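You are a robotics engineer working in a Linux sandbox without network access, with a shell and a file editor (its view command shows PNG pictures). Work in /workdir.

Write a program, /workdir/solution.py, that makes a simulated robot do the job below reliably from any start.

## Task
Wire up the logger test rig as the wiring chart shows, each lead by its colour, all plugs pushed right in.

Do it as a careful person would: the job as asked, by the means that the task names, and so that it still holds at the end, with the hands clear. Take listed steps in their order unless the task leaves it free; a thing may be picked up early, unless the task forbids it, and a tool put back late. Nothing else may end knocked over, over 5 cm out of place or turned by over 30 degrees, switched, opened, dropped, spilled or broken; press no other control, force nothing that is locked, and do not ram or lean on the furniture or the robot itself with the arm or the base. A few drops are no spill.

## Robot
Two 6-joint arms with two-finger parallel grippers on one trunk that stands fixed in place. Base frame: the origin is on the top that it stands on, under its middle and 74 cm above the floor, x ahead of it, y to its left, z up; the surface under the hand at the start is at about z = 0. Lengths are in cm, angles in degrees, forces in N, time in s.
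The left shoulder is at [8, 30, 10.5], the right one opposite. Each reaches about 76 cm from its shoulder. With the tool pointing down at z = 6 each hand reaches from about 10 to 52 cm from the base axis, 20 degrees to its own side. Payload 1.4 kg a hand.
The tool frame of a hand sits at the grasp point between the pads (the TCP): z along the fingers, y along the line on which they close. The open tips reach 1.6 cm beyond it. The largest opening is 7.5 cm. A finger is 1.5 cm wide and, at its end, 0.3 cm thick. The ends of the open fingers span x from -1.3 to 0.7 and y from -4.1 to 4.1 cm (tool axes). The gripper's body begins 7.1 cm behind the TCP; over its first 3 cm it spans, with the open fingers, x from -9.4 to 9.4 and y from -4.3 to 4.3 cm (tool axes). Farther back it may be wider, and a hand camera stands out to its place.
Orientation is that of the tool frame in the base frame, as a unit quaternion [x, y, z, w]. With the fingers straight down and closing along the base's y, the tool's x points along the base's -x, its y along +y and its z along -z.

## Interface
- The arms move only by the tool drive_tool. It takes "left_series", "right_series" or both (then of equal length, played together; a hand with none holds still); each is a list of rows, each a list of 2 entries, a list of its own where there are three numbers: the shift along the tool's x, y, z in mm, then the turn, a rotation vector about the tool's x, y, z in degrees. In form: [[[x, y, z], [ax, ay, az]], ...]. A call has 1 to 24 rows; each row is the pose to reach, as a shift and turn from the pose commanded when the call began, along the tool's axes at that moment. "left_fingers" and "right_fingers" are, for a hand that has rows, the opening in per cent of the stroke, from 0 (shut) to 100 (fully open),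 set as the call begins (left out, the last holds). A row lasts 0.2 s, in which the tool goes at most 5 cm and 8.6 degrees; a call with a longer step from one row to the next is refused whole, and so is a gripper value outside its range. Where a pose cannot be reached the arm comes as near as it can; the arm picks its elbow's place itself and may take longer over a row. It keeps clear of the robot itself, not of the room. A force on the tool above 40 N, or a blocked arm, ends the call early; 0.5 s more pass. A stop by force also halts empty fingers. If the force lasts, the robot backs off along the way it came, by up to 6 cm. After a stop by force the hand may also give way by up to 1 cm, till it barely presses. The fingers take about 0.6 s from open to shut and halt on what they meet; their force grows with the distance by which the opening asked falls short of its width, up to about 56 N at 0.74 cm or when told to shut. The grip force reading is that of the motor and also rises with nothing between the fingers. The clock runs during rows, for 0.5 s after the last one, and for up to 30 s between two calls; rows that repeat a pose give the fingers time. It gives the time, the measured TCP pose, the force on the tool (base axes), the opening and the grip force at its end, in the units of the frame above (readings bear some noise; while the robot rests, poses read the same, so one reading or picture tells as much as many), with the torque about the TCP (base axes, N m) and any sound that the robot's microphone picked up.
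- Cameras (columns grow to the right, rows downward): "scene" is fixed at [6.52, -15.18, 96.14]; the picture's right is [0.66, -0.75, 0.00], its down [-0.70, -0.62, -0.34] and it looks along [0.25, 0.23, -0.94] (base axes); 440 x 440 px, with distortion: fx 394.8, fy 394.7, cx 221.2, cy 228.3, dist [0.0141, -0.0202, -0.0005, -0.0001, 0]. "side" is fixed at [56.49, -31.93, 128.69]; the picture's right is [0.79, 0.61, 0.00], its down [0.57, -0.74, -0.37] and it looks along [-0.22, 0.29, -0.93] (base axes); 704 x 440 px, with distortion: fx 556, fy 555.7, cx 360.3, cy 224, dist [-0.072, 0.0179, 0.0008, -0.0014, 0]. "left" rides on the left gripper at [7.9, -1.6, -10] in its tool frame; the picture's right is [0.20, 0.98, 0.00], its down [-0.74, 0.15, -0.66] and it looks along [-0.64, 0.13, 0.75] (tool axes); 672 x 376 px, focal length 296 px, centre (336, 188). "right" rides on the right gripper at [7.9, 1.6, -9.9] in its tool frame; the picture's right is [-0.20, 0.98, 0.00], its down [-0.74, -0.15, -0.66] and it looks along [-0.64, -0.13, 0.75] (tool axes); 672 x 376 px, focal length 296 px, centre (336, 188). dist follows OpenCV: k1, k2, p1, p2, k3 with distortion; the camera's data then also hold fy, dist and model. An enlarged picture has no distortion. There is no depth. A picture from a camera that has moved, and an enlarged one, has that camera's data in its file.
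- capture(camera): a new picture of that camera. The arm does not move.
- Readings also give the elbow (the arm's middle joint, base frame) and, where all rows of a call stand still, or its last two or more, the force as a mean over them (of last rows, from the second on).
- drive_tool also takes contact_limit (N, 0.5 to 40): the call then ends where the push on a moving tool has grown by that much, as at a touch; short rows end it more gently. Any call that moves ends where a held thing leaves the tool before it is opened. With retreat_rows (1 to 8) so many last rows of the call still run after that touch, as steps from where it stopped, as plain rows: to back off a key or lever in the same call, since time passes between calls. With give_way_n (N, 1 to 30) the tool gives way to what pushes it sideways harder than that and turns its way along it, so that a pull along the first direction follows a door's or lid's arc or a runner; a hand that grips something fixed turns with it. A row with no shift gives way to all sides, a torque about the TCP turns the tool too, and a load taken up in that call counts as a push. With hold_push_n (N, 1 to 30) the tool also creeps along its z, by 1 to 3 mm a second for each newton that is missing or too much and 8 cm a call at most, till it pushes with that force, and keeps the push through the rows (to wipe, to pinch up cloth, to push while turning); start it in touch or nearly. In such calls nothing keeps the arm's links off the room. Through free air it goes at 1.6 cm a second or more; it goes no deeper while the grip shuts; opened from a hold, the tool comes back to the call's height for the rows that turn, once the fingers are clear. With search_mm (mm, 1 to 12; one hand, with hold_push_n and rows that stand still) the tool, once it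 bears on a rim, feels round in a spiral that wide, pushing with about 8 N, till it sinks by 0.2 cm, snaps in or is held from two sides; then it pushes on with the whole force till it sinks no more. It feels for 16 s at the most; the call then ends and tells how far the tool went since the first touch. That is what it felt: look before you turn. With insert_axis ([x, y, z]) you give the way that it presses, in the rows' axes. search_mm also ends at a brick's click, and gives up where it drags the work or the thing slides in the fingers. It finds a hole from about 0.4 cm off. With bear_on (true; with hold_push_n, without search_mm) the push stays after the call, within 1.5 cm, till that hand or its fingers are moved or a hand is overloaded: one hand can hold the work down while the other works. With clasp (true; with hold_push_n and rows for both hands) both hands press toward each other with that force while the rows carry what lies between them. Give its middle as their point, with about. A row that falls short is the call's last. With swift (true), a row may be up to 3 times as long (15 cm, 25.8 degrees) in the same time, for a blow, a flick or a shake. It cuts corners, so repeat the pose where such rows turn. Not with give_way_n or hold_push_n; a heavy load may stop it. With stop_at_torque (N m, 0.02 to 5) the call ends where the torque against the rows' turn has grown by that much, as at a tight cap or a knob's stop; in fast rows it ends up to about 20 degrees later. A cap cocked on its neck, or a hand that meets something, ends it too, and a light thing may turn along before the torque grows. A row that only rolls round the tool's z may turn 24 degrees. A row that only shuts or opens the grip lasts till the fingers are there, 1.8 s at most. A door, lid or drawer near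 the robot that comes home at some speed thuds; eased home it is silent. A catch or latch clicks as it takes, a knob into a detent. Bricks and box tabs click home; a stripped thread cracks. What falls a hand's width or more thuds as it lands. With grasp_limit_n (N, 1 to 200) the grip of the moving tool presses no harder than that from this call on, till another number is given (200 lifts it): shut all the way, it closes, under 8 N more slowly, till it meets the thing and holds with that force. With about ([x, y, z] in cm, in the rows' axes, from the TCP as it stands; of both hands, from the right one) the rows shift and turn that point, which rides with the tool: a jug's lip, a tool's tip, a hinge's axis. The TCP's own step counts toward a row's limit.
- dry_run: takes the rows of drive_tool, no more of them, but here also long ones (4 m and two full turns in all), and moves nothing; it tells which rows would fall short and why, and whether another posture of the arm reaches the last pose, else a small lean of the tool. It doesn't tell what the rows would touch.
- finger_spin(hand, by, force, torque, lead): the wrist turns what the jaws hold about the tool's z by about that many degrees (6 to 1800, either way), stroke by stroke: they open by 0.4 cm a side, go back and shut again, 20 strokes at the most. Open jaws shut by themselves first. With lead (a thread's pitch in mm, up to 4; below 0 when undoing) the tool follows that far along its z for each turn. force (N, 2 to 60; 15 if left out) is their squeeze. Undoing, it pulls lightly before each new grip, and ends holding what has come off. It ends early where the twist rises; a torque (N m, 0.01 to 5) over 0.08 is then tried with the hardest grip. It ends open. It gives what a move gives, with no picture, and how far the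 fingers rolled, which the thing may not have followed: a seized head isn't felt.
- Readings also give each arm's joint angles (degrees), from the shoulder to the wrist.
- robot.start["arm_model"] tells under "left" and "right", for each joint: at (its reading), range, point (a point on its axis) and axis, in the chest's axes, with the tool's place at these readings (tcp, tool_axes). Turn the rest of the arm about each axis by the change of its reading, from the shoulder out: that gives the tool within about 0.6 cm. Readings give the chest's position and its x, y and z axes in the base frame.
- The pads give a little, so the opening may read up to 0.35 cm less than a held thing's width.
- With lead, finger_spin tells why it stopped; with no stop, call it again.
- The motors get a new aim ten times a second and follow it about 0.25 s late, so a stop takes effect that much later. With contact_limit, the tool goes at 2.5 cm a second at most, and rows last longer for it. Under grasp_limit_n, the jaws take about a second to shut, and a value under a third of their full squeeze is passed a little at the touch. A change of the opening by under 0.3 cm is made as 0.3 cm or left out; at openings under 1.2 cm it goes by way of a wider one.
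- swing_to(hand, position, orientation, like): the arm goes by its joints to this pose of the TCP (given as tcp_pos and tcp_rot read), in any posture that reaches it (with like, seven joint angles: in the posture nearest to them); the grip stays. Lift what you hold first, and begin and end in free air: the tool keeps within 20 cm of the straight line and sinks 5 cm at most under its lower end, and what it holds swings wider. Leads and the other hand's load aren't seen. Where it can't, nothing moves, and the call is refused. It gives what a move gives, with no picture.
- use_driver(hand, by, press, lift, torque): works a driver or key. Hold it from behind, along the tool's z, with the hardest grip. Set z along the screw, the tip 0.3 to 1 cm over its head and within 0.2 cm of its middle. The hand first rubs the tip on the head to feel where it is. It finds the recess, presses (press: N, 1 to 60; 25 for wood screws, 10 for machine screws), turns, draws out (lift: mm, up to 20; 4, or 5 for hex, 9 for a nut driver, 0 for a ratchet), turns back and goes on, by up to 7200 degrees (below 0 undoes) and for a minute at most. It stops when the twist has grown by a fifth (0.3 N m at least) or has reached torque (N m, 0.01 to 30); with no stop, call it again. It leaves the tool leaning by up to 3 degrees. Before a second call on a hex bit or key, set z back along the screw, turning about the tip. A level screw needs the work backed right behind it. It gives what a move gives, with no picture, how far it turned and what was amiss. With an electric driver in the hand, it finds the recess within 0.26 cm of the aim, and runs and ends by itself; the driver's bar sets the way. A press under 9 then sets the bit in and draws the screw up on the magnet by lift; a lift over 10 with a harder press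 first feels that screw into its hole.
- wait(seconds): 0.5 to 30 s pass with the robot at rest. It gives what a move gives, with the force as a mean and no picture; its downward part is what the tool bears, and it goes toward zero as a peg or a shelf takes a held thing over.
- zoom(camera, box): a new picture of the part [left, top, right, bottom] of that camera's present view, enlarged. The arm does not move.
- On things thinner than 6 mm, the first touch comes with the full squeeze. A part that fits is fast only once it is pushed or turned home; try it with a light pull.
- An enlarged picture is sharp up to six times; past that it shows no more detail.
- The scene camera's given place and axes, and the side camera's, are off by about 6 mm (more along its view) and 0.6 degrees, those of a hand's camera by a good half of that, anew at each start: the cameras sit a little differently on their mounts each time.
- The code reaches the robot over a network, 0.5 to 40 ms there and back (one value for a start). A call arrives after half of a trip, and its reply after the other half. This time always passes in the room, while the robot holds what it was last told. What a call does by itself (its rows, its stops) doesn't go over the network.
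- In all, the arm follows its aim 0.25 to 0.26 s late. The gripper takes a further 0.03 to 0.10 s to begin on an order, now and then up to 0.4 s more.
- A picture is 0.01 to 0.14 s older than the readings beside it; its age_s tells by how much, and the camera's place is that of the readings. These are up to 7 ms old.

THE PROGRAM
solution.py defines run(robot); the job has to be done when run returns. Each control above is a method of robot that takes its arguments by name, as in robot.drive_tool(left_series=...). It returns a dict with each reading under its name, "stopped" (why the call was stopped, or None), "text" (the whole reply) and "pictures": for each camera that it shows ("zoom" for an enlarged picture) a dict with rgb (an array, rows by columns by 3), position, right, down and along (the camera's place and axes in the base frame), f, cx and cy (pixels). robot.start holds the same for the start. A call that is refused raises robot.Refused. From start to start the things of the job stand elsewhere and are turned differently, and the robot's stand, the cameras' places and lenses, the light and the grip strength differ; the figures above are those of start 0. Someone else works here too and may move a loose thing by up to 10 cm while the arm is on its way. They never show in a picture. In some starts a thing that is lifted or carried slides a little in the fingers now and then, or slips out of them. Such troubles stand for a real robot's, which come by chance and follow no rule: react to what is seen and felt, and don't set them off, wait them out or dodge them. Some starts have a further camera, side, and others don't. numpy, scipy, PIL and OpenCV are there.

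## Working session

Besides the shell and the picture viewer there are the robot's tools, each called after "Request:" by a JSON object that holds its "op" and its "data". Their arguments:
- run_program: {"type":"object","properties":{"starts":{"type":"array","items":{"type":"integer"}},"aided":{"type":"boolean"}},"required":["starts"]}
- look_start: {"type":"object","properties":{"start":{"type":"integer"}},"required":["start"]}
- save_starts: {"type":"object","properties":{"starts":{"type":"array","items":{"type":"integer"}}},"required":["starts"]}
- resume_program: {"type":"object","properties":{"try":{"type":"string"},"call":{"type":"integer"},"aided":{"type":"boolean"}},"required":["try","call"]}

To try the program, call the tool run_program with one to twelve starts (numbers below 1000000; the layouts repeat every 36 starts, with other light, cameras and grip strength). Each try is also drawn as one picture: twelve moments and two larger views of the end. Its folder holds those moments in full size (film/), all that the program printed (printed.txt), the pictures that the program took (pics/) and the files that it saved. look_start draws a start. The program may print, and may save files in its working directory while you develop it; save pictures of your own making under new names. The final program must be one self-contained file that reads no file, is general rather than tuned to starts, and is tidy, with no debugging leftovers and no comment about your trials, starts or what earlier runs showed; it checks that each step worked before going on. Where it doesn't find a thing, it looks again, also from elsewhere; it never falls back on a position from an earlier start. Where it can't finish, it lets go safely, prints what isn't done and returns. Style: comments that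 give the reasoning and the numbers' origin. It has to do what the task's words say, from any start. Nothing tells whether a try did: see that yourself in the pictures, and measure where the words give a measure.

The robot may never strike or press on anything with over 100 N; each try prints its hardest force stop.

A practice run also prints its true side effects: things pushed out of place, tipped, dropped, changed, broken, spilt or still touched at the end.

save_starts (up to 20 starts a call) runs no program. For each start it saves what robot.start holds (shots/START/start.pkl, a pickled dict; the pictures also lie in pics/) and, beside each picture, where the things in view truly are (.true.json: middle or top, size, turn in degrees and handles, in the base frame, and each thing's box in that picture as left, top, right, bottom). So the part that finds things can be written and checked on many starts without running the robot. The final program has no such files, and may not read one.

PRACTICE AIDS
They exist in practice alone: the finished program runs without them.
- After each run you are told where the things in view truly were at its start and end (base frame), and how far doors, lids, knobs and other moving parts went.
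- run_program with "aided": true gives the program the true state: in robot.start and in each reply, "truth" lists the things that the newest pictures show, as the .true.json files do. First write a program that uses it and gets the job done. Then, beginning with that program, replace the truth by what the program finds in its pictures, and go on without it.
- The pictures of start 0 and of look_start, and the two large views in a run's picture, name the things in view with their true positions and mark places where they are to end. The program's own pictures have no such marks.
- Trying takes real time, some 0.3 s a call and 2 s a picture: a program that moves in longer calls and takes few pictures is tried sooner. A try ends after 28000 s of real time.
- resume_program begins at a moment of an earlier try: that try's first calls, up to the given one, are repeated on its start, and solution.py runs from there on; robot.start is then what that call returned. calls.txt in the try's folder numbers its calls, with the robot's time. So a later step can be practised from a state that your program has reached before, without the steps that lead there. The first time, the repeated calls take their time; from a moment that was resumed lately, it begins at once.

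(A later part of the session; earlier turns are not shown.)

```bash
cd /workdir/dev; ls; wc -l p*.py rec.py; cat mk.sh; cat t_sink.py
```

```text
L.py
build.sh
cal0.pkl
cal12.pkl
cal5.pkl
dryxy.pkl
e1.py
e2.py
e3.py
e4.py
errmodel.py
errmodel2.py
errmodel_g.py
feat.pkl
geo.py
ins.pkl
kin.py
lg.py
mk.sh
mkr.sh
mont.py
nt.sh
old
ortho.py
p1_base.py
p2_arm.py
p3_rig.py
p4_see.py
p5_grip.py
p6_job.py
plane0.pkl
plane12.pkl
plane5.pkl
rec.py
replay.py
res.pkl
sfm.py
sfm0.pkl
sfm0b.pkl
sfm12.pkl
sfm12b.pkl
sfm5.pkl
sfm5b.pkl
show.py
sift_ba.py
sm.sh
sub.py
sv_13.pkl
sv_17.pkl
sv_20.pkl
sv_26.pkl
sv_29.pkl
sv_33.pkl
sv_34.pkl
sv_4.pkl
sv_7.pkl
t_b.py
t_blk.py
t_c.py
t_cal.py
t_cl.py
t_col.py
t_dims.py
t_dims2.py
t_dry.py
t_dry2.py
t_dry3.py
t_enc.py
t_f.py
t_f2.py
t_far.py
t_fric.py
t_g.py
t_geo.py
t_h.py
t_ins.py
t_ins2.py
t_k.py
t_lp.py
t_m.py
t_oor.py
t_ord.py
t_ord2.py
t_p.py
t_part.py
t_push.py
t_q.py
t_r.py
t_res.py
t_res2.py
t_sink.py
t_slip.py
t_sp.py
t_way.py
tab.py
trueposes.pkl
v
x1.py
x10.py
x11.py
x2.py
x3.py
x4.py
x5.py
x6.py
x7.py
x8.py
x9.py
  174 p1_base.py
  245 p2_arm.py
  197 p3_rig.py
  408 p4_see.py
  286 p5_grip.py
  511 p6_job.py
   39 rec.py
 1860 total
#!/bin/bash
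cd /workdir/dev; ./build.sh p1_base.py p2_arm.py p3_rig.py p4_see.py p5_grip.py p6_job.py rec.py; python3 -m pyflakes ../solution.py 2>/dev/null; python3 -c "import ast;ast.parse(open('/workdir/solution.py').read())"
from L import *
R=Run('034_start79'); log=R.D['log']
d=[v for k,v in sorted(R.D['views'].items()) if v['hand']=='left' and k<1015][-1]; a=Arm(R.rb,'left',set()); a.errors=d['errors']; a.take(log[1013][2]); a.meant=a.joints
rows=log[1014][1]['left_series']
for r in rows[:12]: print(np.round((a.read@nudge(np.r_[np.array(r[0])/10,r[1]]))[:3,3],1),end='')
print(); print(a.limits.T)
T=a.tool; tgt=a.base@pose([27,36,17],tool_axes(0,10)); ends=[shifted(T,[0,0,12.5-T[2,3]])]
j=a.joints
for P in route(a.goal,ends+[tgt],3,6)[:6]:
    j,m=a.solve(P,j); print(P[:3,3],j,'%.2f'%m)
```

```bash
cd /workdir/dev; cat p1_base.py p2_arm.py
```

```text
import collections
import contextlib
import copy
import functools
import itertools

import cv2
import numpy as np
from scipy import ndimage
from scipy.spatial import KDTree
from scipy.spatial.transform import Rotation

# ---------------------------------------------------------------------------------------------
# The things of the job. Lengths are in cm; the sizes were measured in hand-camera pictures.
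# ---------------------------------------------------------------------------------------------

# All places are given in the rig's frame: x into the sockets, y to the left along their row, z up
# from the bench, with the origin under the logger's middle socket.
# Sockets are 3.4 apart within a unit and 5.8 across units.
SOCKETS = {
    'SUPPLY PWR': 28.6, 'SUPPLY GND': 25.2, 'SENSOR SDA': 19.4, 'SENSOR SCL': 16.0,
    'LOGGER PWR': 10.2, 'LOGGER GND': 6.8, 'LOGGER SDA': 3.4, 'LOGGER SCL': 0.0,
    'LOGGER TX': -3.4, 'LOGGER RX': -6.8, 'LOGGER PPS': -10.2,
    'RECEIVER TX': -16.0, 'RECEIVER RX': -19.4, 'RECEIVER PPS': -22.8}
SOCKET_Z = 4.6
RIG_BOX = np.array([[-0.05, -25.3, 0], [10, 31.1, 8.3]])      # the four units; their base plate is 0.5 wider
SCREWS_Y = (21.3, 14.1, 12.1, -12.1, -14.1, -24.7)   # lower corners of the three dark fronts
SCREW_Z = 1.4
LANDMARKS = np.array([[0, y, SOCKET_Z] for y in SOCKETS.values()] + [[-0.025, y, SCREW_Z] for y in SCREWS_Y])

# The wiring chart that stands behind the rig, line by line.
CHART = {
    'red': ('SUPPLY PWR', 'LOGGER PWR'),
    'black': ('SUPPLY GND', 'LOGGER GND'),
    'blue': ('SENSOR SDA', 'LOGGER SDA'),
    'yellow': ('SENSOR SCL', 'LOGGER SCL'),
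    'green': ('LOGGER TX', 'RECEIVER RX'),
    'orange': ('LOGGER RX', 'RECEIVER TX'),
    'white': ('LOGGER PPS', 'RECEIVER PPS')}
COLOUR_OF = {socket: colour for colour, sockets in CHART.items() for socket in sockets}
OTHER_END = {one: other for sockets in CHART.values() for one, other in (sockets, sockets[::-1])}

HANDS = ('left', 'right')


class Trouble(Exception):
    """A step did not work out. The job then tidies up, looks again and tries anew."""


class Caught(Trouble):
    """A lead holds the hand back."""


# ---------------------------------------------------------------------------------------------
# Geometry. Poses are 4 x 4 matrices.
# ---------------------------------------------------------------------------------------------

def rot(vector):
    """Rotation matrix of a rotation vector in degrees."""
    return cv2.Rodrigues(np.radians(np.asarray(vector, float)))[0]


def rotvec(matrix):
    return Rotation.from_matrix(matrix).as_rotvec(degrees=True)


def pose(position=(0, 0, 0), rotation=np.eye(3)):
    T = np.eye(4)
    T[:3, :3], T[:3, 3] = rotation, position
    return T


def inv(T):
    return pose(-T[:3, :3].T @ T[:3, 3], T[:3, :3].T)


def apply(T, points):
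    return np.asarray(points, float) @ T[:3, :3].T + T[:3, 3]


def shifted(T, by):
    return pose(T[:3, 3] + by, T[:3, :3])


def nudge(values):
    """The pose of a shift (cm) and a rotation vector (degrees)."""
    return pose(values[:3], rot(values[3:]))


def difference(A, B):
    """Shift and rotation vector, in the axes that both are given in, that take pose B to pose A."""
    return np.r_[A[:3, 3] - B[:3, 3], rotvec(A[:3, :3] @ B[:3, :3].T)]


def heading(T):
    """Direction of a frame's x axis seen from above, in degrees."""
    return np.degrees(np.arctan2(T[1, 0], T[0, 0]))


def wrap(angle):
    return (angle + 180) % 360 - 180


def route(start, ends, step, turn):
    """Poses along straight lines through `ends`, at most `step` cm and `turn` degrees apart."""
    path = [start]
    for end in ends:
        start, way = path[-1], difference(end, path[-1])
        count = int(max(np.linalg.norm(way[:3]) / step, np.linalg.norm(way[3:]) / turn)) + 1
        path += [pose(start[:3, 3] + way[:3] * k / count, rot(way[3:] * k / count) @ start[:3, :3])
                 for k in range(1, count + 1)]
    return path[1:]


def tool_axes(yaw, tilt):
    """Fingers down, closing across the heading `yaw`, their tips leaning ahead by `tilt`."""
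    return rot([0, 0, yaw]) @ rot([0, -tilt, 0]) @ np.diag([-1.0, 1.0, -1.0])


class View:
    """One hand-camera picture, with the arm's state and the best estimate of where it was taken."""

    def __init__(self, picture, arm):
        self.rgb = np.ascontiguousarray(picture['rgb'])
        self.arm, self.joints, self.opening, self.filled = arm, arm.joints, arm.opening, set(arm.filled)
        self.f = picture['f']
        # The given centre counts from the picture's corner, arrays count from its first pixel's middle.
        self.centre = np.array([picture['cx'], picture['cy']]) - 0.5
        axes = np.stack([picture['right'], picture['down'], picture['along']], axis=1)
        self.read = pose(picture['position'], Rotation.from_matrix(axes).as_matrix())
        self.lash = arm.lash
        self.T = arm.camera_of(self)

    def shares(self):
        return paint_shares(self.rgb, self.arm.wood)

    def tones(self):
        """The square root evens out the edges of dark and of bright things."""
        return cv2.GaussianBlur(np.sqrt(self.rgb.astype(np.float32)), (0, 0), 0.8)

    def blind(self):
        return blind(self)

    def project(self, points, T=None):
        local = apply(inv(self.T if T is None else T), points)
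        return local[..., :2] / np.maximum(local[..., 2:], 0.5) * self.f + self.centre

    def rays(self, pixels):
        pixels = np.asarray(pixels, float)
        return np.concatenate([(pixels - self.centre) / self.f, np.ones_like(pixels[..., :1])], -1) @ self.T[:3, :3].T

    def slopes(self, points):
        """How the points' pixels move per cm that the points move: an array of 2 x 3 matrices."""
        local = apply(inv(self.T), points)
        J = np.zeros((len(local), 2, 3))
        J[:, 0, 0] = J[:, 1, 1] = 1
        J[:, :, 2] = -local[:, :2] / local[:, 2:]
        return (J * (self.f / local[:, 2])[:, None, None]) @ self.T[:3, :3].T

    def inside(self, pixels, margin=0):
        size = np.array(self.rgb.shape[1::-1])
        return ((pixels >= margin) & (pixels <= size - 1 - margin)).all(axis=-1)

    def flatten(self, image, origin, across, down, size):
        """The picture as it would look printed on the plane origin + column * across + row * down."""
        K = np.array([[self.f, 0, self.centre[0]], [0, self.f, self.centre[1]], [0, 0, 1]])
        H = K @ self.T[:3, :3].T @ np.stack([across, down, origin - self.T[:3, 3]], axis=1)
        flat = cv2.warpPerspective(image, H, size, flags=cv2.INTER_LINEAR | cv2.WARP_INVERSE_MAP)
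        columns, rows = np.meshgrid(np.arange(size[0]), np.arange(size[1]))
        flat[H[2, 0] * columns + H[2, 1] * rows + H[2, 2] < 1] = 0      # behind the camera
        return flat


# ---------------------------------------------------------------------------------------------
# The arms
# ---------------------------------------------------------------------------------------------

class Arm:
    """Kinematics and motion of one arm, in true poses rather than in those that the motors read.

    `errors` holds what lies between the two, and is fitted to pictures by Calibration.
    """
    JOINTS = [0, 1, 3, 4, 5, 6]     # the readings list seven joints, of which the third is fixed
    BASE, OFFSETS, SAG, MOUNT = slice(0, 6), slice(6, 12), slice(12, 15), slice(15, 21)
    # BASE: the robot's place (cm) and turn (degrees) in the rig's frame. OFFSETS: of each joint
    # (degrees). SAG: of the three lifting joints (degrees per N m). MOUNT: the camera's shift and
    # turn on the hand. The spreads follow the robot's data sheet.
    USUAL = np.r_[-45, np.zeros(11), 0.04, 0.07, 0.25, np.zeros(6)]
    SPREAD = np.r_[50, 50, 0.6, 1.0, 1.0, 20, 0.1, 1.0, 1.0, 2.0, 2.0, 2.0, 0.02, 0.03, 0.1,
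                   0.25, 0.25, 0.4, 0.35, 0.35, 0.35]
    # Measured on the arm: free play of the first joint to either side (degrees), how far each joint
    # trails its command through friction (degrees), and the joints' stiffness (N m per radian).
    LASH = 0.16
    FRICTION = np.array([0.2, 0.42, 0.4, 0.35, 0.3, 0.25])
    STIFFNESS = np.array([80, 80, 80, 10, 10, 10])
    TRIM = np.array([0, -0.1, -0.15, 0, 0, 0])      # first guess of what offsets the droop (degrees)
    STRAIN = np.array([2, 2, 2, 5, 5, 5])           # how far some 6 N at the fingertips bend the joints

    def __init__(self, robot, name, filled):
        self.robot, self.name = robot, name
        self.filled = filled        # the job's set of sockets with a plug in them: these look different
        self.side = 1 if name == 'left' else -1
        model, chest = robot.start['arm_model'][name], np.array(robot.start['chest position'])
        self.zero = np.array(model['at'])[self.JOINTS]
        self.limits = np.array(model['range'])[self.JOINTS] + [1.2, -1.2]      # room for trim and friction
        self.points = np.array(model['point'])[self.JOINTS] + chest
        axes = np.array(model['axis'])[self.JOINTS]
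        self.axes = axes / np.linalg.norm(axes, axis=1, keepdims=True)
        tool = Rotation.from_matrix(np.array(model['tool_axes']).T).as_matrix()
        self.tool_at_zero = pose(np.array(model['tcp']) + chest, tool)
        self.errors = self.USUAL.copy()
        self.trim, self.strain, self.margin = self.TRIM.copy(), 0, 0
        self.calibration, self.wood = Calibration(self), None
        self.joints, self.lash = self.zero, 0.0
        self.take(robot.start)
        self.aim = self.read        # the pose last commanded, on which the next rows build
        self.meant = self.joints    # the joint readings that were meant by it
        self.lens = View(robot.start['pictures'][name], self)
        self.mount = inv(self.read) @ self.lens.read

    def take(self, reply):
        name, before = self.name, self.joints
        self.reply = reply
        self.opening = reply[name + '_width']
        # The joints are given to 0.1 degrees only; the tool's pose, given to 0.01 cm, sharpens them.
        read = pose(reply[name + '_tcp_pos'], Rotation.from_quat(reply[name + '_tcp_rot']).as_matrix())
        joints = np.array(reply[name + '_joint angles'])[self.JOINTS]
        now, J = self.jacobian(joints)
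        weights = 1 / np.repeat([0.012, 0.06], 3)
        J, miss = weights[:, None] * J, weights * difference(read, now)
        self.joints = joints + np.linalg.solve(J.T @ J + np.eye(6) / 0.04 ** 2, J.T @ miss)
        self.read = self.chain(self.joints)[0]
        self.lash = float(np.clip(self.lash + before[0] - self.joints[0], -self.LASH, self.LASH))

    # -- kinematics

    def chain(self, joints):
        """The tool's pose in the base frame, and each joint's axis and a point on it."""
        T, axes, points = np.eye(4), [], []
        for axis, point, angle in zip(self.axes, self.points, joints - self.zero):
            axes.append(T[:3, :3] @ axis)
            points.append(T[:3, :3] @ point + T[:3, 3])
            R = rot(axis * angle)
            T = T @ pose(point - R @ point, R)
        return T @ self.tool_at_zero, np.array(axes), np.array(points)

    def jacobian(self, joints):
        """The tool's pose, and its shift (cm) and turn (degrees) per degree of each joint."""
        T, axes, points = self.chain(joints)
        return T, np.hstack([np.radians(np.cross(axes, T[:3, 3] - points)), axes]).T

    def gravity(self, joints):
        """Torque of the arm's own weight on the three lifting joints (N m).

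        The masses (kg) of upper arm, forearm and hand are rough: the sag per N m is fitted.
        """
        T, axes, points = self.chain(joints)
        loads = [((points[1] + points[2]) / 2, 1.2), ((points[2] + points[3]) / 2, 1.0),
                 (0.7 * points[4] + 0.3 * T[:3, 3], 1.2)]
        levers = [sum(mass * (middle - points[j]) for middle, mass in loads[j - 1:]) for j in (1, 2, 3)]
        return 0.0981 * np.cross(axes[1:4], levers)[:, 2] * -1

    def true_joints(self, joints, lash):
        return joints + self.errors[self.OFFSETS] + np.r_[lash, self.errors[self.SAG] * self.gravity(joints), 0, 0]

    @property
    def base(self):
        return nudge(self.errors[self.BASE])

    @property
    def tool(self):
        return self.base @ self.chain(self.true_joints(self.joints, self.lash))[0]

    @property
    def goal(self):
        return self.base @ self.chain(self.true_joints(self.meant, self.lash))[0]

    @property
    def camera_on_tool(self):
        return self.mount @ nudge(self.errors[self.MOUNT])

    def camera_of(self, view):
        hand = self.base @ self.chain(self.true_joints(view.joints, view.lash))[0]
        return hand @ inv(self.chain(view.joints)[0]) @ view.read @ nudge(self.errors[self.MOUNT])

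    def solve(self, T, joints=None):
        """The joint readings at which the tool truly is at T, and what they miss it by.

        The miss is in cm, with 3 degrees counting as 1 cm.
        """
        joints = self.joints if joints is None else joints
        goal, weights = inv(self.base) @ T, np.repeat([1, 1 / 3], 3)
        for _ in range(50):
            now, J = self.jacobian(self.true_joints(joints, self.lash))
            J, miss = weights[:, None] * J, weights * difference(goal, now)
            step = np.linalg.solve(J.T @ J + 1e-4 * np.eye(6), J.T @ miss)
            joints, before = np.clip(joints + step * 25 / max(25, np.abs(step).max()), *self.limits.T), joints
            if np.abs(joints - before).max() < 0.003:
                break
        return joints, np.linalg.norm(miss)

    def crowding(self, joints):
        """The outward shift that keeps the hand off the arm's own foot, which is 10.5 high; mostly zero.

        The robot stops where the camera comes within 9.7 cm of it or the fingers' root within 15.5.
        Both get 0.7 cm more here, and more again each time the robot stops all the same.
        """
        away = apply(self.chain(joints)[0], [self.mount[:3, 3], [-6, 0, -5.6]]) - self.points[0] * [1, 1, 0]
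        needed = np.sqrt(np.maximum(np.square(np.add([10.4, 16.2], self.margin)) - np.maximum(away[:, 2] - 10.5, 0) ** 2, 0))
        shares = np.maximum(needed / np.hypot(away[:, 0], away[:, 1]) - 1, 0)
        return self.base[:3, :2] @ (shares @ away[:, :2])

    def reaches(self, T):
        """Whether the arm gets to a pose with something to spare at every joint."""
        joints, miss = self.solve(T, self.zero)
        spare = min((joints - self.limits[:, 0]).min(), (self.limits[:, 1] - joints).min())
        return miss < 0.05 and spare > 0.8 and not self.crowding(joints).any()

    def leaning(self, position, yaw=0, tilt=4):
        """The most upright pose at this place, from `tilt` on, that the arm reaches; else None."""
        poses = (pose(position, tool_axes(yaw, t)) for t in range(tilt, 50, 4))
        return next(filter(self.reaches, poses), None)

    def yielding(self, joints, push, point):
        """How far the joints give when the hand pushes with `push` N along x at a point."""
        T, J = self.jacobian(joints)
        force = self.base[0, :3] * push
        moment = np.cross(apply(inv(self.base), point) - T[:3, 3], force)
        return np.degrees((np.degrees(J[:3].T @ force) + J[3:].T @ moment) / 100 / self.STIFFNESS)

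    # -- senses and motion

    def look(self, within=1.0):
        """A whole picture. The landmarks in it refine the arm's errors and tell the first joint's play."""
        view = View(self.robot.capture(camera=self.name)['pictures'][self.name], self)
        if self.calibration.add(view, within):
            self.lash = float(np.clip(self.lash + view.play[0], -2 * self.LASH, 2 * self.LASH))
        return view

    def zoom(self, point, width):
        """An enlarged picture that is `width` cm wide at the point."""
        camera = self.tool @ self.camera_on_tool
        size = np.array(self.lens.rgb.shape[1::-1])
        half = size / 2 * np.clip(width * self.lens.f / np.linalg.norm(point - camera[:3, 3]) / size[0], 1 / 6, 1)
        middle = np.clip(self.lens.project(point, camera), half, size - half)
        box = [int(v) for v in np.r_[middle - half, middle + half]]
        return View(self.robot.zoom(camera=self.name, box=box)['pictures']['zoom'], self)

    def play(self, poses, opening=None, squeeze=200):
        """Commands these poses of the base frame, one a row, and notes what was heard meanwhile."""
        options = {} if opening is None else {self.name + '_fingers': float(opening / 7.5 * 100), 'grasp_limit_n': squeeze}
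        poses, self.heard = route(self.aim, poses, 4.8, 8.3), ''      # a row's limits: 5 cm, 8.6 degrees
        for first in range(0, len(poses), 24):      # 24 rows fit in a call
            part = poses[first:first + 24]
            local = [inv(self.aim) @ T for T in part]
            rows = [[(10 * T[:3, 3]).tolist(), rotvec(T[:3, :3]).tolist()] for T in local]
            self.take(self.robot.drive_tool(**{self.name + '_series': rows}, **options))
            self.heard += str(self.reply.get('heard', ''))
            if self.reply['stopped'] or 'out of reach' in self.reply['text']:
                self.aim, self.meant = self.read, self.joints
                self.margin = min(self.margin + 0.5 * ("robot's body" in self.reply['text']), 2)
                raise Trouble(self.reply['stopped'] or 'a pose was out of reach')
            self.aim = part[-1]

    def follow(self, poses, pushes=None, point=None, opening=None):
        """Takes the tool through true poses, one a row, pushing along x at `point` with `pushes` N.

        Each joint is commanded ahead by its friction, and by what the push will bend it back.
        """
        joints, lash, lead, commands = self.joints, self.lash, np.zeros(6), []
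        for k, T in enumerate(poses):
            before, joints = joints, self.solve(T, joints)[0]
            if self.crowding(joints).any():
                joints = self.solve(shifted(T, self.crowding(joints)), joints)[0]
            way = np.tanh((joints - before) / 0.04)
            lead = lead * (1 - np.abs(way)) + way * self.FRICTION
            lash = lash * (1 - abs(way[0])) - way[0] * self.LASH
            goal = joints + [self.lash - lash, 0, 0, 0, 0, 0]
            bend = 0 if pushes is None else self.yielding(goal, pushes[k], point)
            commands.append(self.chain(goal + self.trim + self.strain + lead + bend)[0])
        self.meant = joints
        self.play(commands, opening)
        return goal - self.joints

    def move(self, *targets, step=3.0, opening=None, strain=0):
        """Goes through true poses in straight lines, `step` cm a row. Gives how far it ends from the last (cm)."""
        self.strain = strain
        miss = self.follow(route(self.goal, targets, step, 6) + [targets[-1]], opening=opening)
        lag = np.linalg.norm(difference(self.tool, self.goal)[:3])
        if lag < 0.5 and not np.any(strain):       # nothing holds the hand back, so the miss tells of the droop
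            self.trim = np.clip(self.trim + 0.2 * np.clip(miss, -0.4, 0.4), -0.6, 0.6)
        return lag

    def settle(self, T, within=0.12):
        """Gets to within about a millimetre of a pose: each try scatters by that much.

        Where a lead holds the hand off, the joints are commanded beyond the pose, till the next plain move.
        """
        for _ in range(5):
            lag = self.move(T, step=0.5, strain=self.strain)
            if lag < within or (lag > 1 and np.any(self.strain)):       # a lead would have given way
                break
            if lag > 0.3:
                self.strain = np.clip(self.strain + 0.8 * (self.meant - self.joints), -self.STRAIN, self.STRAIN)
        return lag

    def fingers(self, opening, squeeze=200):
        """Sets the opening (cm) and the hardest squeeze (N); 200 means no limit."""
        self.play([self.aim] * 3, opening, squeeze)

    def swing(self, T):
        """Goes to a true pose by the joints. Unlike rows, this sets the command to a known pose."""
        self.meant = self.solve(T, self.zero)[0]
        self.aim = self.chain(self.meant)[0]
        self.take(self.robot.swing_to(hand=self.name, position=self.aim[:3, 3].tolist(),
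                                      orientation=Rotation.from_matrix(self.aim[:3, :3]).as_quat().tolist()))
```

```bash
cd /workdir/dev; cat p6_job.py
```

```text
# ---------------------------------------------------------------------------------------------
# The job
# ---------------------------------------------------------------------------------------------

SAFE_Z = 12.5       # with the tool this high, the fingers and a held plug pass over the rig
CARRY_Z = 7.5       # a plug carried this high passes over those in the sockets, and over their leads
NEAREST_X = -3.5    # no nearer to the rig with an upright hand, or its toe meets the chart behind
WIDE_OPEN = 7.5     # clears the hand camera's view


class Job:
    def __init__(self, robot):
        self.robot = robot
        self.mishaps = (Trouble, robot.Refused)
        self.filled = set()     # sockets with a plug in them
        self.home = set()       # those whose plug was seen to be right in
        self.arms = [Arm(robot, name, self.filled) for name in HANDS]
        self.arm = None         # the one at work; the other waits at the side
        self.held = None        # pose of the held plug in the tool's frame
        self.trail = []         # the tool's poses since it gripped a loose plug
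        self.places = {}        # colour: its loose plugs, as last seen
        self.looped = set()     # leads whose plugs changed sides on the way to their sockets
        self.doubted = []       # things that looked like plugs from afar only
        self.tried = []         # (socket, where its plug lay, the grip) for each time a hand went for one
        self.snags = []         # where a held plug was meant to be when a lead held the hand back

    # -- getting about

    def use(self, arm):
        if self.arm is not arm:
            self.park()
            self.arm = arm
        return arm

    def park(self):
        if self.arm:
            self.travel(self.arm.base @ pose([27, 36 * self.arm.side, 17], tool_axes(0, 10)))
        self.arm = None

    def travel(self, target, opening=None):
        """Takes the empty hand to a pose by way of a safe height."""
        tool = self.arm.tool
        ends = [shifted(T, [0, 0, SAFE_Z - T[2, 3]]) for T in (tool, target) if T[2, 3] < SAFE_Z]
        self.arm.move(*ends, target, opening=opening)

    def nearer_arms(self, y):
        return sorted(self.arms, key=lambda arm: -arm.side * (y - arm.base[1, 3]))

    def look_at(self, point, width, back=2.5, aside=0, height=SAFE_Z, arms=None):
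        """A whole picture and one `width` cm wide of a point, with the hand `back` behind and `aside` of it.

        Gives None if no arm gets there.
        """
        position = [min(point[0] - back, NEAREST_X), point[1] + aside, height]
        # The camera looks past the fingertips at the bench under them; it sees farther ahead by leaning.
        tilt = int(np.clip(1.6 * (point[0] - position[0]), 4, 30))
        for arm in arms or self.nearer_arms(point[1]):
            target = arm.leaning(position, tilt=tilt)
            if target is not None:
                self.use(arm)
                self.travel(target, WIDE_OPEN)
                whole, enlarged = arm.look(), arm.zoom(np.array(point), width)
                enlarged.T = whole.T @ inv(whole.read) @ enlarged.read      # as the landmarks tell it
                return whole, enlarged
        return None

    # -- looking round

    def find_rig(self, arm, other):
        """Looks along the rig's front from high up, from several places if need be."""
        arm.errors[Arm.BASE] = other.errors[Arm.BASE]
        arm.move(shifted(arm.tool, [-4, 0, 3]))
        middle = 3 * bool(other.calibration.sightings)
        for x, y, z in ((-16, 7, 20), (-18, 0, 18), (-20, 14, 18), (-13, 3, 21), (-24, 7, 18)):
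            target = arm.leaning([x, middle + y * arm.side, z], tilt=25)
            if target is not None:
                arm.swing(target)
                view = arm.look()
                if arm.calibration.sightings:
                    return view
        raise Trouble('the rig was not found')

    def survey(self):
        """Each arm learns its errors from views of the rig, and sees the leads on its half meanwhile."""
        sightings = {colour: [] for colour in CHART}
        for arm, other in (self.arms, self.arms[::-1]):
            views = [self.find_rig(self.use(arm), other)]
            # Near and far, turned and upright: that tells the joints' offsets from the camera's.
            for x, y, z, yaw, tilt in ((-10, 10, 8, -20, 35), (-9, 16, 8, 25, 35), (-14, 8, 16, 0, 4),
                                       (-24, 8, 16, 0, 8), (-24, 28, 16, 0, 8), (-14, 28, 16, 0, 4)):
                target = arm.leaning([x, 3 + y * arm.side, z], yaw * arm.side, tilt)
                if target is not None:
                    with contextlib.suppress(*self.mishaps):        # a view from short of the place serves too
                        arm.move(target)
                    views.append(arm.look(1.5))
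            for view in views:
                view.T = arm.camera_of(view)
            arm.wood = np.median([wood for wood in map(wood_colour, views) if wood is not None], axis=0)
            for view in views[-4:]:
                for score, colour, plug in spot_plugs(view, list(CHART)):
                    sightings[colour].append((score + 0.5 * surroundings(view, plug), plug))
        self.places = {colour: [plug for _, plug in distinct(seen)[:2]] for colour, seen in sightings.items()}
        note('places', {c: [np.round(p[:2, 3]).tolist() for p in v] for c, v in self.places.items()})

    def find(self, colour):
        """A lead's loose plugs: looks where they should be, from several sides, then all over the bench."""
        wanted = len(set(CHART[colour]) - self.filled)
        hints = [middle_of(plug) for plug in self.places[colour] if not times_at(plug, self.doubted)]
        hints += [[-6, SOCKETS[socket], BODY_FLAT] for socket in CHART[colour] if socket in self.filled or not hints]
        last = np.mean(hints, axis=0)
        others = sorted(itertools.product((1, -9, -19, -28), (-40, -25, -10, 6, 22, 38), [BODY_FLAT]),
                        key=lambda place: np.linalg.norm(place - last))
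        looks = [(last, aside) for aside in (0, 9, -9)] + [(place, 0) for place in others]

        def doubt(plug):
            """Far from where it should be, only a plug in full view is believed: spacers look much alike."""
            gap = np.linalg.norm(hints - middle_of(plug), axis=1).min()
            return 0.15 * times_at(plug, self.doubted) + np.interp(gap, [10, 18], [0, 0.35])

        sightings = []
        for count, (place, aside) in enumerate(looks):
            for view in self.look_at(place, 32, 4, aside, 15) or ():
                sightings += [(merit - doubt(plug), plug) for merit, plug in lying_plugs(view, colour)]
            note('find', colour, [(round(float(m), 2), np.round(p[:2, 3], 1).tolist()) for m, p in distinct(sightings)[:4]])
            # The longer the search, the more it pays to take a close look at something half hidden.
            least = np.interp(count, [0, 2, len(looks) - 2, len(looks) - 1], [1.15, 1.0, 0.95, 0.5])
            found = [plug for merit, plug in distinct(sightings)[:wanted] if merit > least]
            # A plug that hides will come out when the other end of its lead is lifted.
            if len(found) == wanted or (found and count >= 2):
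                return found
        raise Trouble('no loose plug was seen')

    def study(self, colour, guess, arms):
        """Looks at a loose plug from both sides, from above and from behind. Gives its pose and the leads round it."""
        pairs = []
        for arm in arms:
            if len(pairs) < 3:
                seen = (self.look_at(middle_of(guess), 20, back, aside * arm.side, 15, [arm])
                        for back, aside in ((4, 0), (4, 9), (13, 0), (4, -9), (13, 9), (4, 15)))
                pairs = max(pairs, list(itertools.islice(filter(None, seen), 4)), key=len)
        views = [view for _, view in pairs]
        plug, edges = locate(views, colour, guess)
        cable = max((cable_share(view, colour, plug) for view in views), default=0)
        note('study', colour, middle_of(plug), heading(plug), float(plug[2, 0]), edges, cable, view=views, plug=plug)
        if edges < 0.5 or cable < 0.4 or times_at(plug, map(in_socket, self.filled)):
            self.doubted.append(guess)
            raise Trouble('the plug was not where it had been seen')
        return plug, Clutter([whole for whole, _ in pairs], plug, colour, self.filled)

    # -- picking up and putting down

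    def plan(self, plug, socket, clutter):
        """How to fetch a plug: the arm, the grip, the tool's pose in it, and the way down to it.

        What has failed at this place counts against a grip, and so does shifting a plug again and again.
        """
        failed = [grip for _, place, grip in self.tried if apart(place, plug) < 1.2]
        shifts = sum(grip.kind != 'plugging' for wanted, _, grip in self.tried if wanted == socket)

        def cost(grip):
            tool = grip.on(plug, clutter.bend)
            return (grip.cost + max(clutter.intrusion(shifted(tool, [0, 0, up]), grip.opening) for up in (0, PERCH))
                    + sum(0.6 * (grip.kind == old.kind) + 0.3 * (grip.back == old.back) + 0.2 * (grip.roll == old.roll)
                          for old in failed)
                    + 0.4 * shifts * (grip.kind != 'plugging')
                    + 3 * (grip.kind == 'cable' and middle_of(plug)[2] > 1.2))       # its cable is not on the bench

        arms = self.nearer_arms((plug[1, 3] + SOCKETS[socket]) / 2)
        takers = [arm for arm in arms if serves(arm, socket)]
        tips = [[x, 0, FINGER[0, 0]] for x in (FINGER[0, 1], FINGER_REAR)]
        for grip in sorted(GRIPS, key=cost):
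            tool = grip.on(plug, clutter.bend)
            perch = shifted(tool, [0, 0, PERCH])
            if clearance([tool, perch], grip.opening, self.filled) > 0.2:
                for arm in takers if grip.kind == 'plugging' else arms:
                    way = arm.reaches(tool) and clutter.way_out(arm, perch, 0, tips)
                    if way:
                        note('plan', socket, arm.name, grip.kind, np.array(grip[2:]), clutter.bend, 'cost', float(cost(grip)), float(cost(GRIPS[0])))
                        self.tried.append((socket, plug, grip))
                        return arm, grip, tool, way[::-1]
        raise Trouble('the plug lies where no hand gets at it')

    def take_hold(self, colour, plug, grip, tool, entry):
        """Closes the fingers on a loose plug.

        They come in shut and open only just above it, so that no lead that runs overhead gets between them.
        """
        arm = self.arm
        self.travel(entry, opening=0)
        arm.move(shifted(tool, [0, 0, PERCH]), step=1.0)
        arm.fingers(grip.opening)
        # On their way the fingers may have brushed its lead and shifted it.
        view = arm.zoom(middle_of(plug), 7)
        seen, edges = fit_plug([view], plug, [0.1, 0.3, 0.05, 20, 1, 4], 0.25)
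        note('perch', edges, colour_share(view, colour, plug), difference(seen, plug), view=view, plug=seen)
        if edges > 0.65:
            tool, plug = tool @ pose([0, tool[:3, 1] @ (middle_of(seen) - middle_of(plug)), 0]), seen
        elif colour_share(view, colour, plug) < 0.2:
            raise Trouble('the plug has moved')
        if arm.settle(shifted(tool, [0, 0, PERCH]), 0.2) > 1 or arm.settle(tool, 0.2) > 0.7:
            raise Trouble('something holds the hand off')
        squeeze, least, most = 200, *HELD_WIDTHS        # other widths mean nothing, or something else as well
        if grip.kind == 'cable':        # it lies so low that the tips have to touch the bench; held gently, it reads 0.2
            arm.follow([shifted(tool, [0, 0, -down]) for down in (0.3, 0.6, 0.6)])
            squeeze, least, most = 12, 0.06, 0.9
        with contextlib.suppress(Trouble):      # a thing that rolls between the pads is reported as lost
            arm.fingers(0, squeeze)
        note('closed', arm.opening, (arm.reply['stopped'] or '')[30:50], difference(arm.tool, tool)[:3], np.array(arm.strain))
        if not least < arm.opening < most:
            raise Trouble('the fingers did not close on the plug alone')
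        self.held, self.trail = pinched(inv(arm.tool) @ plug, arm.opening), [tool]

    def haul(self, *ends):
        """Moves the held plug 2.5 cm at a time, and stops if its lead or another has caught.

        The arm gives about 1 cm to 1.5 N, so it lags long before it would pull a plug out.
        """
        for T in route(self.arm.goal, ends, 2.5, 15):
            lag = self.arm.move(T, step=1.3)
            if lag > 0.7:
                note('lag', float(lag), T[:3, 3])
            if lag > 2:
                self.snags.append(T @ self.held)
                raise Caught('a lead has caught')
            self.trail.append(T)

    def snagging(self, tools):
        """How much a way with the held plug is like those on which a lead has caught: up to 1 for each."""
        return sum(max(1 - min(apart(T @ self.held, snag) for T in tools) / 4, 0) for snag in self.snags)

    def let_go(self):
        self.trail = []
        self.arm.fingers(OPENING - 0.3)
        try:
            self.arm.move(self.arm.tool @ pose([0, 0, -5]), step=1.0)
        except Trouble:     # the arm is folded up too far for that
            self.arm.move(shifted(self.arm.tool, [1, 0, 4]), step=1.0)

    def move_aside(self, plug, socket, clutter):
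        """Draws the held plug along under the other leads to a better place, turning it toward the rig."""
        start, flat = shifted(self.trail[0], [0, 0, 0.5]), lying(middle_of(plug), heading(plug))
        takers = [arm for arm in self.arms if serves(arm, socket)]

        def way_to(goal):
            return route(start, [goal @ inv(flat) @ start], 1.5, 12)

        def cost(goal):
            usual, way = GRIPS[0].on(goal), way_to(goal)
            return (clutter.intrusion(usual, OPENING + 1) + max(1.5 - clearance([usual], OPENING, self.filled), 0)
                    + 0.5 * max(clutter.intrusion(T, HELD_WIDTHS[1]) for T in way) + 2 * self.snagging(way)
                    + 0.07 * apart(goal, plug) + 0.006 * abs(heading(goal)) + 0.02 * abs(goal[1, 3] - SOCKETS[socket])
                    + (0 if any(arm.reaches(usual) for arm in takers) else 3 + 0.2 * abs(goal[1, 3] - SOCKETS[socket])))

        goals = [lying(middle_of(plug) + [*by, 0], kept * heading(plug))
                 for by in itertools.product(np.arange(-9, 10, 1.5), repeat=2) if 2.5 < np.hypot(*by) < 9.1
                 for kept in (0, 0.5, 1)]
        for goal in sorted(goals, key=cost):
            way = way_to(goal)
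            if (keeps_off_rig([start, *way], apply(self.held, [[PIN_LENGTH, 0, 0]]))
                    and clearance(way, HELD_WIDTHS[1], self.filled) > 0 and all(map(self.arm.reaches, way[::-3]))):
                note('aside', middle_of(goal), heading(goal), float(cost(goal)))
                self.haul(start, way[-1], shifted(way[-1], [0, 0, -0.45]))
                self.let_go()
                return goal
        raise Trouble('there is no better place for the plug')

    def check_grip(self):
        """Measures how the plug sits between the fingers, in which it may slide and tip."""
        arm = self.arm
        if not HELD_WIDTHS[0] < arm.opening < HELD_WIDTHS[1]:
            raise Trouble('the plug has slipped')
        view = arm.zoom(middle_of(arm.tool @ self.held), 6)
        tool = view.T @ inv(arm.camera_on_tool)
        last = tool @ pinched(self.held, arm.opening)
        ahead, up = last[:3, 0], np.cross(tool[:3, 1], last[:3, 0])
        guesses = [pose(middle_of(last) + ahead * slid + up * sunk, rot(tool[:3, 1] * tipped) @ last[:3, :3])
                   @ pose([BODY_LENGTH / 2, 0, 0])
                   for tipped, slid, sunk in itertools.product((0, 10, -10, 22, -22), (0, 0.5, -0.5), (0, 0.25, -0.25))]
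        plug, edges = best_fit([view], guesses, [0.3, 0.1, 0.2, 20, 5, 1.5])
        note('grip', edges, difference(plug, tool @ self.held), view=view, plug=plug)
        if edges < 0.55:
            raise Trouble('the plug is not seen clearly in the fingers')
        self.held = inv(tool) @ plug

    # -- plugging in

    def tip(self, socket):
        """Where the held plug's pin ends, counted from the middle of a socket's mouth."""
        return apply(self.arm.tool @ self.held, [PIN_LENGTH, 0, 0]) - mouth(socket)

    def lead_pin(self, socket, roll, rows):
        """Leads the pin's tip through rows of (depth, left, up, push)."""
        poses = [tool_for(self.held, shifted(in_socket(socket, depth), [0, left, up]), roll) for depth, left, up, _ in rows]
        self.arm.follow(poses, [row[3] for row in rows], mouth(socket))
        return self.tip(socket)

    def carry(self, socket, clutter):
        """Lifts the held plug out from among the leads, and brings it before a socket. Gives the hand's roll."""
        arm = self.arm
        axis = apply(self.held, [[x, 0, 0] for x in (PIN_LENGTH, 0, -BODY_LENGTH / 2)])
        way = clutter.way_out(arm, self.trail[0], arm.opening, axis, itertools.product((0, 1.5, 3), (0, 1.5, -1.5, 3, -3)))
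        if way is None:
            raise Trouble('there is no way out for the plug')
        self.haul(shifted(way[0], [0, 0, 0.5]), way[-1])
        self.check_grip()
        roll = socket_roll(arm, self.held, socket)
        if roll is None:
            raise Trouble('the plug sits askew in the fingers')
        note('room', clearance([tool_for(self.held, in_socket(socket), roll)], arm.opening), roll)
        target, ends = tool_for(self.held, in_socket(socket, -1.6), roll), []
        for T in (arm.tool, target):        # both ends of the trip along the rig keep 1.5 cm from it
            points = apply(T, hand_points(HELD_WIDTHS[1]))
            front = max(points[points[:, 2] < T[2, 3] + 4, 0].max(), (T @ self.held)[0, 3] + PIN_LENGTH)
            ends.append(shifted(T, [min(-1.5 - front, 0), 0, CARRY_Z - (T @ self.held)[2, 3]]))
        try:
            self.haul(*ends, target)
        except Caught:      # a lead that has got round the fingers slides off them high over the rig's front
            high = [shifted(T, [3.5, 0, SAFE_Z - CARRY_Z]) for T in ends]
            note('high', all(map(arm.reaches, high)))
            if not all(map(arm.reaches, high)):
                raise
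            self.haul(ends[0], *high, ends[1], target)
        return roll

    def enter(self, socket, roll):
        """Gets the pin into the hole, which takes it from 0.2 cm off at most.

        Straight at it first, then feeling round in a spiral, then about points round the aim.
        """
        arm = self.arm
        straight = [(-0.3, 0, 0, 0), (-0.1, 0, 0, 1), (0.1, 0, 0, 2)]
        spiral = [(min(0.15 * k - 0.3, 0.15), 0.025 * k * np.cos(k), 0.025 * k * np.sin(k), min(0.5 * k, 1.5))
                  for k in range(22)]
        aims = [(0, 0)] * 3 + [(0, 0.25), (0, -0.25), (0.25, 0), (-0.25, 0)]
        for count, aim in enumerate(aims):
            arm.look(0.6)
            self.check_grip()
            arm.settle(tool_for(self.held, shifted(in_socket(socket, -0.55), [0, *aim]), roll))
            rows = np.array((spiral if count > 1 else straight) + [(0.3, 0, 0, 3)] * 2) + [0, *aim, 0]
            depth, left, up = self.lead_pin(socket, roll, rows)
            note('tap', socket, np.array([depth, left, up]), np.array(arm.strain))
            # On the rim the tip stays at -0.1; in the hole it runs freely to 0.3, and 7 N take it to 0.8.
            if 0.08 < depth < 0.7:
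                depth, *aside = self.lead_pin(socket, roll, [(0.5, left, up, 5), (0.7, left, up, 7), (0.7, left, up, 7)])
                note('in', depth, np.array(aside))
                if depth > 0.5 and np.hypot(aside[0] - left, aside[1] - up) < 0.3:
                    return
            self.lead_pin(socket, roll, [(0, left, up, 0), (-0.4, left, up, -1), (-0.8, 0, 0, -1), (-1.2, 0, 0, 0)])
        raise Trouble(f'the pin did not find {socket}')

    def push_home(self, socket, roll, forces=(14, 16, 18, 21)):
        """Pushes harder each time till the plug snaps in, which takes about 14 N. Gives whether it did.

        Each push eases off within its call: one that lasts would read as a blocked arm.
        """
        left, up = np.clip(self.tip(socket)[1:], -0.15, 0.15)

        def push(*steps):
            depth = min(self.tip(socket)[0] + 0.3, SEATED)
            with contextlib.suppress(Trouble):      # whatever stopped it, the look afterwards tells
                self.lead_pin(socket, roll, [(depth, left, up, force) for force in steps])
            note('push', steps, self.tip(socket), self.arm.heard, self.arm.reply['stopped'] or '')
            return 'snap' in self.arm.heard

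        snapped = any(push(9, most - 3, most, most, most - 4, 8) for most in forces)
        if snapped:     # the snap comes 0.1 before the end
            push(11, 14, 14, 10, 8)
        push(6, 3, 1, 0)
        return snapped

    def inspect(self, socket):
        """Looks down on a socket, and notes whether its plug is in it and right in. Gives the plug's depth."""
        guesses = [in_socket(socket, SEATED - out) for out in (0, 0.35, 0.7, 1.05)]
        fits = [(0, 0)]
        for aside in (0, 7, -7):
            for view in (self.look_at(middle_of(guesses[0]), 9, 2, aside) or ())[1:]:
                plug, edges = best_fit([view], guesses, [0.25, 0.04, 0.005, 20, 0.1, 1.5])
                share = colour_share(view, COLOUR_OF[socket], plug)
                note('inspect', socket, float(plug[0, 3] + PIN_LENGTH), edges, share, view=view, plug=plug)
                fits.append((edges * (share > 0.4), plug[0, 3] + PIN_LENGTH))
            edges = max(fits)[0]
            depth = np.mean([seen for agreement, seen in fits if agreement > edges - 0.1])
            if edges > 0.7 and depth > SEATED:      # one view is good to 0.04; in doubt, more are taken
                break
        self.filled.discard(socket)
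        self.home.discard(socket)
        if edges > 0.55:
            self.filled.add(socket)
            if depth > 1.235:       # plugs that are home read 1.32, those that have only just snapped 1.2
                self.home.add(socket)
        return depth

    def push_again(self, socket, depth):
        """Grips a plug that stands out of its socket well back, and pushes it home."""
        self.held = inv(grip_pose(pose(), 38, 2.1))
        for arm in self.nearer_arms(SOCKETS[socket]):
            roll = socket_roll(arm, self.held, socket)
            if roll is not None:
                tool = tool_for(self.held, in_socket(socket, min(depth, SEATED)), roll)
                self.use(arm)
                self.travel(tool @ pose([0, 0, -3]), OPENING - 0.3)
                arm.move(tool, step=1.0)
                arm.settle(tool)
                arm.fingers(0)
                self.push_home(socket, roll, (14, 16, 18, 21) if depth < 1.15 else (14, 16))
                return self.let_go()
        raise Trouble(f'no arm reaches {socket}')

    # -- the whole

    def moves(self):
        """The loose plugs, each with a socket for it, as (colour, plug, socket), the best to go on with first."""
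        plugs, legs = {}, []
        for colour, sockets in CHART.items():
            loose = self.places[colour][:len(set(sockets) - self.filled)]
            plugs.update({Site(colour, *np.round(plug[:2, 3], 1), round(heading(plug))): plug for plug in loose})
            legs += [Leg(socket, loose[0][1, 3] if loose else SOCKETS[OTHER_END[socket]], colour in self.looped)
                     for socket in sockets if socket in self.filled]
        return [(site.colour, plugs[site], socket) for site, socket in next_move(plugs, legs)]

    def place_plug(self, colour):
        """Takes one of a lead's loose plugs to its socket, or, if it lies badly, to a better place."""
        self.places[colour] = self.find(colour)
        _, guess, socket = next(move for move in self.moves() if move[0] == colour)
        others = [other for other in self.places[colour] if other is not guess]
        arms = sorted(self.nearer_arms(guess[1, 3]), key=lambda arm: not (arm.reaches(grip_pose(guess)) and serves(arm, socket)))
        plug, clutter = self.study(colour, guess, arms)
        arm, grip, tool, way = self.plan(plug, socket, clutter)
        self.use(arm)
        self.take_hold(colour, plug, grip, tool, way[0])
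        clutter.part(way, 0)
        clutter.part([way[-1], tool], arm.opening)
        if grip.kind != 'plugging':
            self.places[colour] = others + [self.move_aside(plug, socket, clutter)]
            return
        roll = self.carry(socket, clutter)
        self.enter(socket, roll)
        # A pin that has wedged stops 0.5 short and needs a new grip. Deeper than that, a lead lies between.
        if not self.push_home(socket, roll) and (self.tip(socket)[0] > 0.92 or np.abs(arm.strain).max() > 1):
            self.lead_pin(socket, roll, [(0.6, 0, 0, -5), (0.2, 0, 0, -8), (-0.4, 0, 0, -4), (-1, 0, 0, 0), (-1.6, 0, 0, 0)])
            raise Trouble('a lead has caught on the pin')
        first = SOCKETS[OTHER_END[socket]]
        if OTHER_END[socket] in self.filled and (plug[1, 3] - first) * (SOCKETS[socket] - first) < 0:
            self.looped.add(colour)
        self.places[colour] = others
        self.filled.add(socket)
        self.let_go()

    def advance(self, colour):
        """Does the next thing that a lead needs."""
        unchecked = [socket for socket in CHART[colour] if socket in self.filled - self.home]
        if not unchecked:
            self.place_plug(colour)
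        for socket in unchecked:
            depth = self.inspect(socket)
            if socket in self.filled - self.home:
                self.push_again(socket, depth)
            elif OTHER_END[socket] not in self.filled:      # the lead has drawn its other plug along
                self.places[colour] = self.find(colour)

    def attempt(self, step, subject):
        """Does a step. If it fails, a held plug goes back the way it came, and the hand comes up empty."""
        try:
            step(subject)
        except self.mishaps as trouble:
            note('TROUBLE', subject, trouble)
            with contextlib.suppress(*self.mishaps):
                if self.trail and self.arm.opening > 0.06:
                    self.arm.move(*self.trail[::-1], step=1.5)
            with contextlib.suppress(*self.mishaps):
                if self.arm and (self.trail or self.arm.tool[2, 3] < SAFE_Z - 1):
                    self.let_go()

    def wire(self):
        """Goes on till each lead is done or has had 10 steps, of which it needs 4 if all goes well."""
        steps = collections.Counter()
        while True:
            # First what has just been pushed in is checked, then leads are sought whose place is unknown.
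            urgent = [COLOUR_OF[socket] for socket in SOCKETS if socket in self.filled - self.home]
            urgent += [colour for colour in CHART if not self.places[colour] and not steps[colour]]
            queue = [colour for colour in urgent + [colour for colour, _, _ in self.moves()] + list(CHART)
                     if steps[colour] < 10 and not self.home >= set(CHART[colour])]
            if not queue:
                return
            steps[queue[0]] += 1
            self.attempt(self.advance, queue[0])

    def run(self):
        self.survey()
        for _ in range(3):
            self.wire()
            # Work on later leads may have pulled at earlier ones, so every socket is checked again.
            for socket in SOCKETS:
                self.attempt(self.inspect, socket)
            note('round', len(self.home))
            if len(self.home) == len(SOCKETS):
                break


def run(robot):
    job = Job(robot)
    try:
        job.run()
    except job.mishaps as trouble:
        print(f'Stopped: {trouble}.')
    with contextlib.suppress(*job.mishaps):
        job.park()
    missing = [f'the {COLOUR_OF[socket]} plug in {socket}' for socket in SOCKETS if socket not in job.home]
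    print('Not done: ' + ', '.join(missing) + '.' if missing else 'All 14 plugs are right in.')
```

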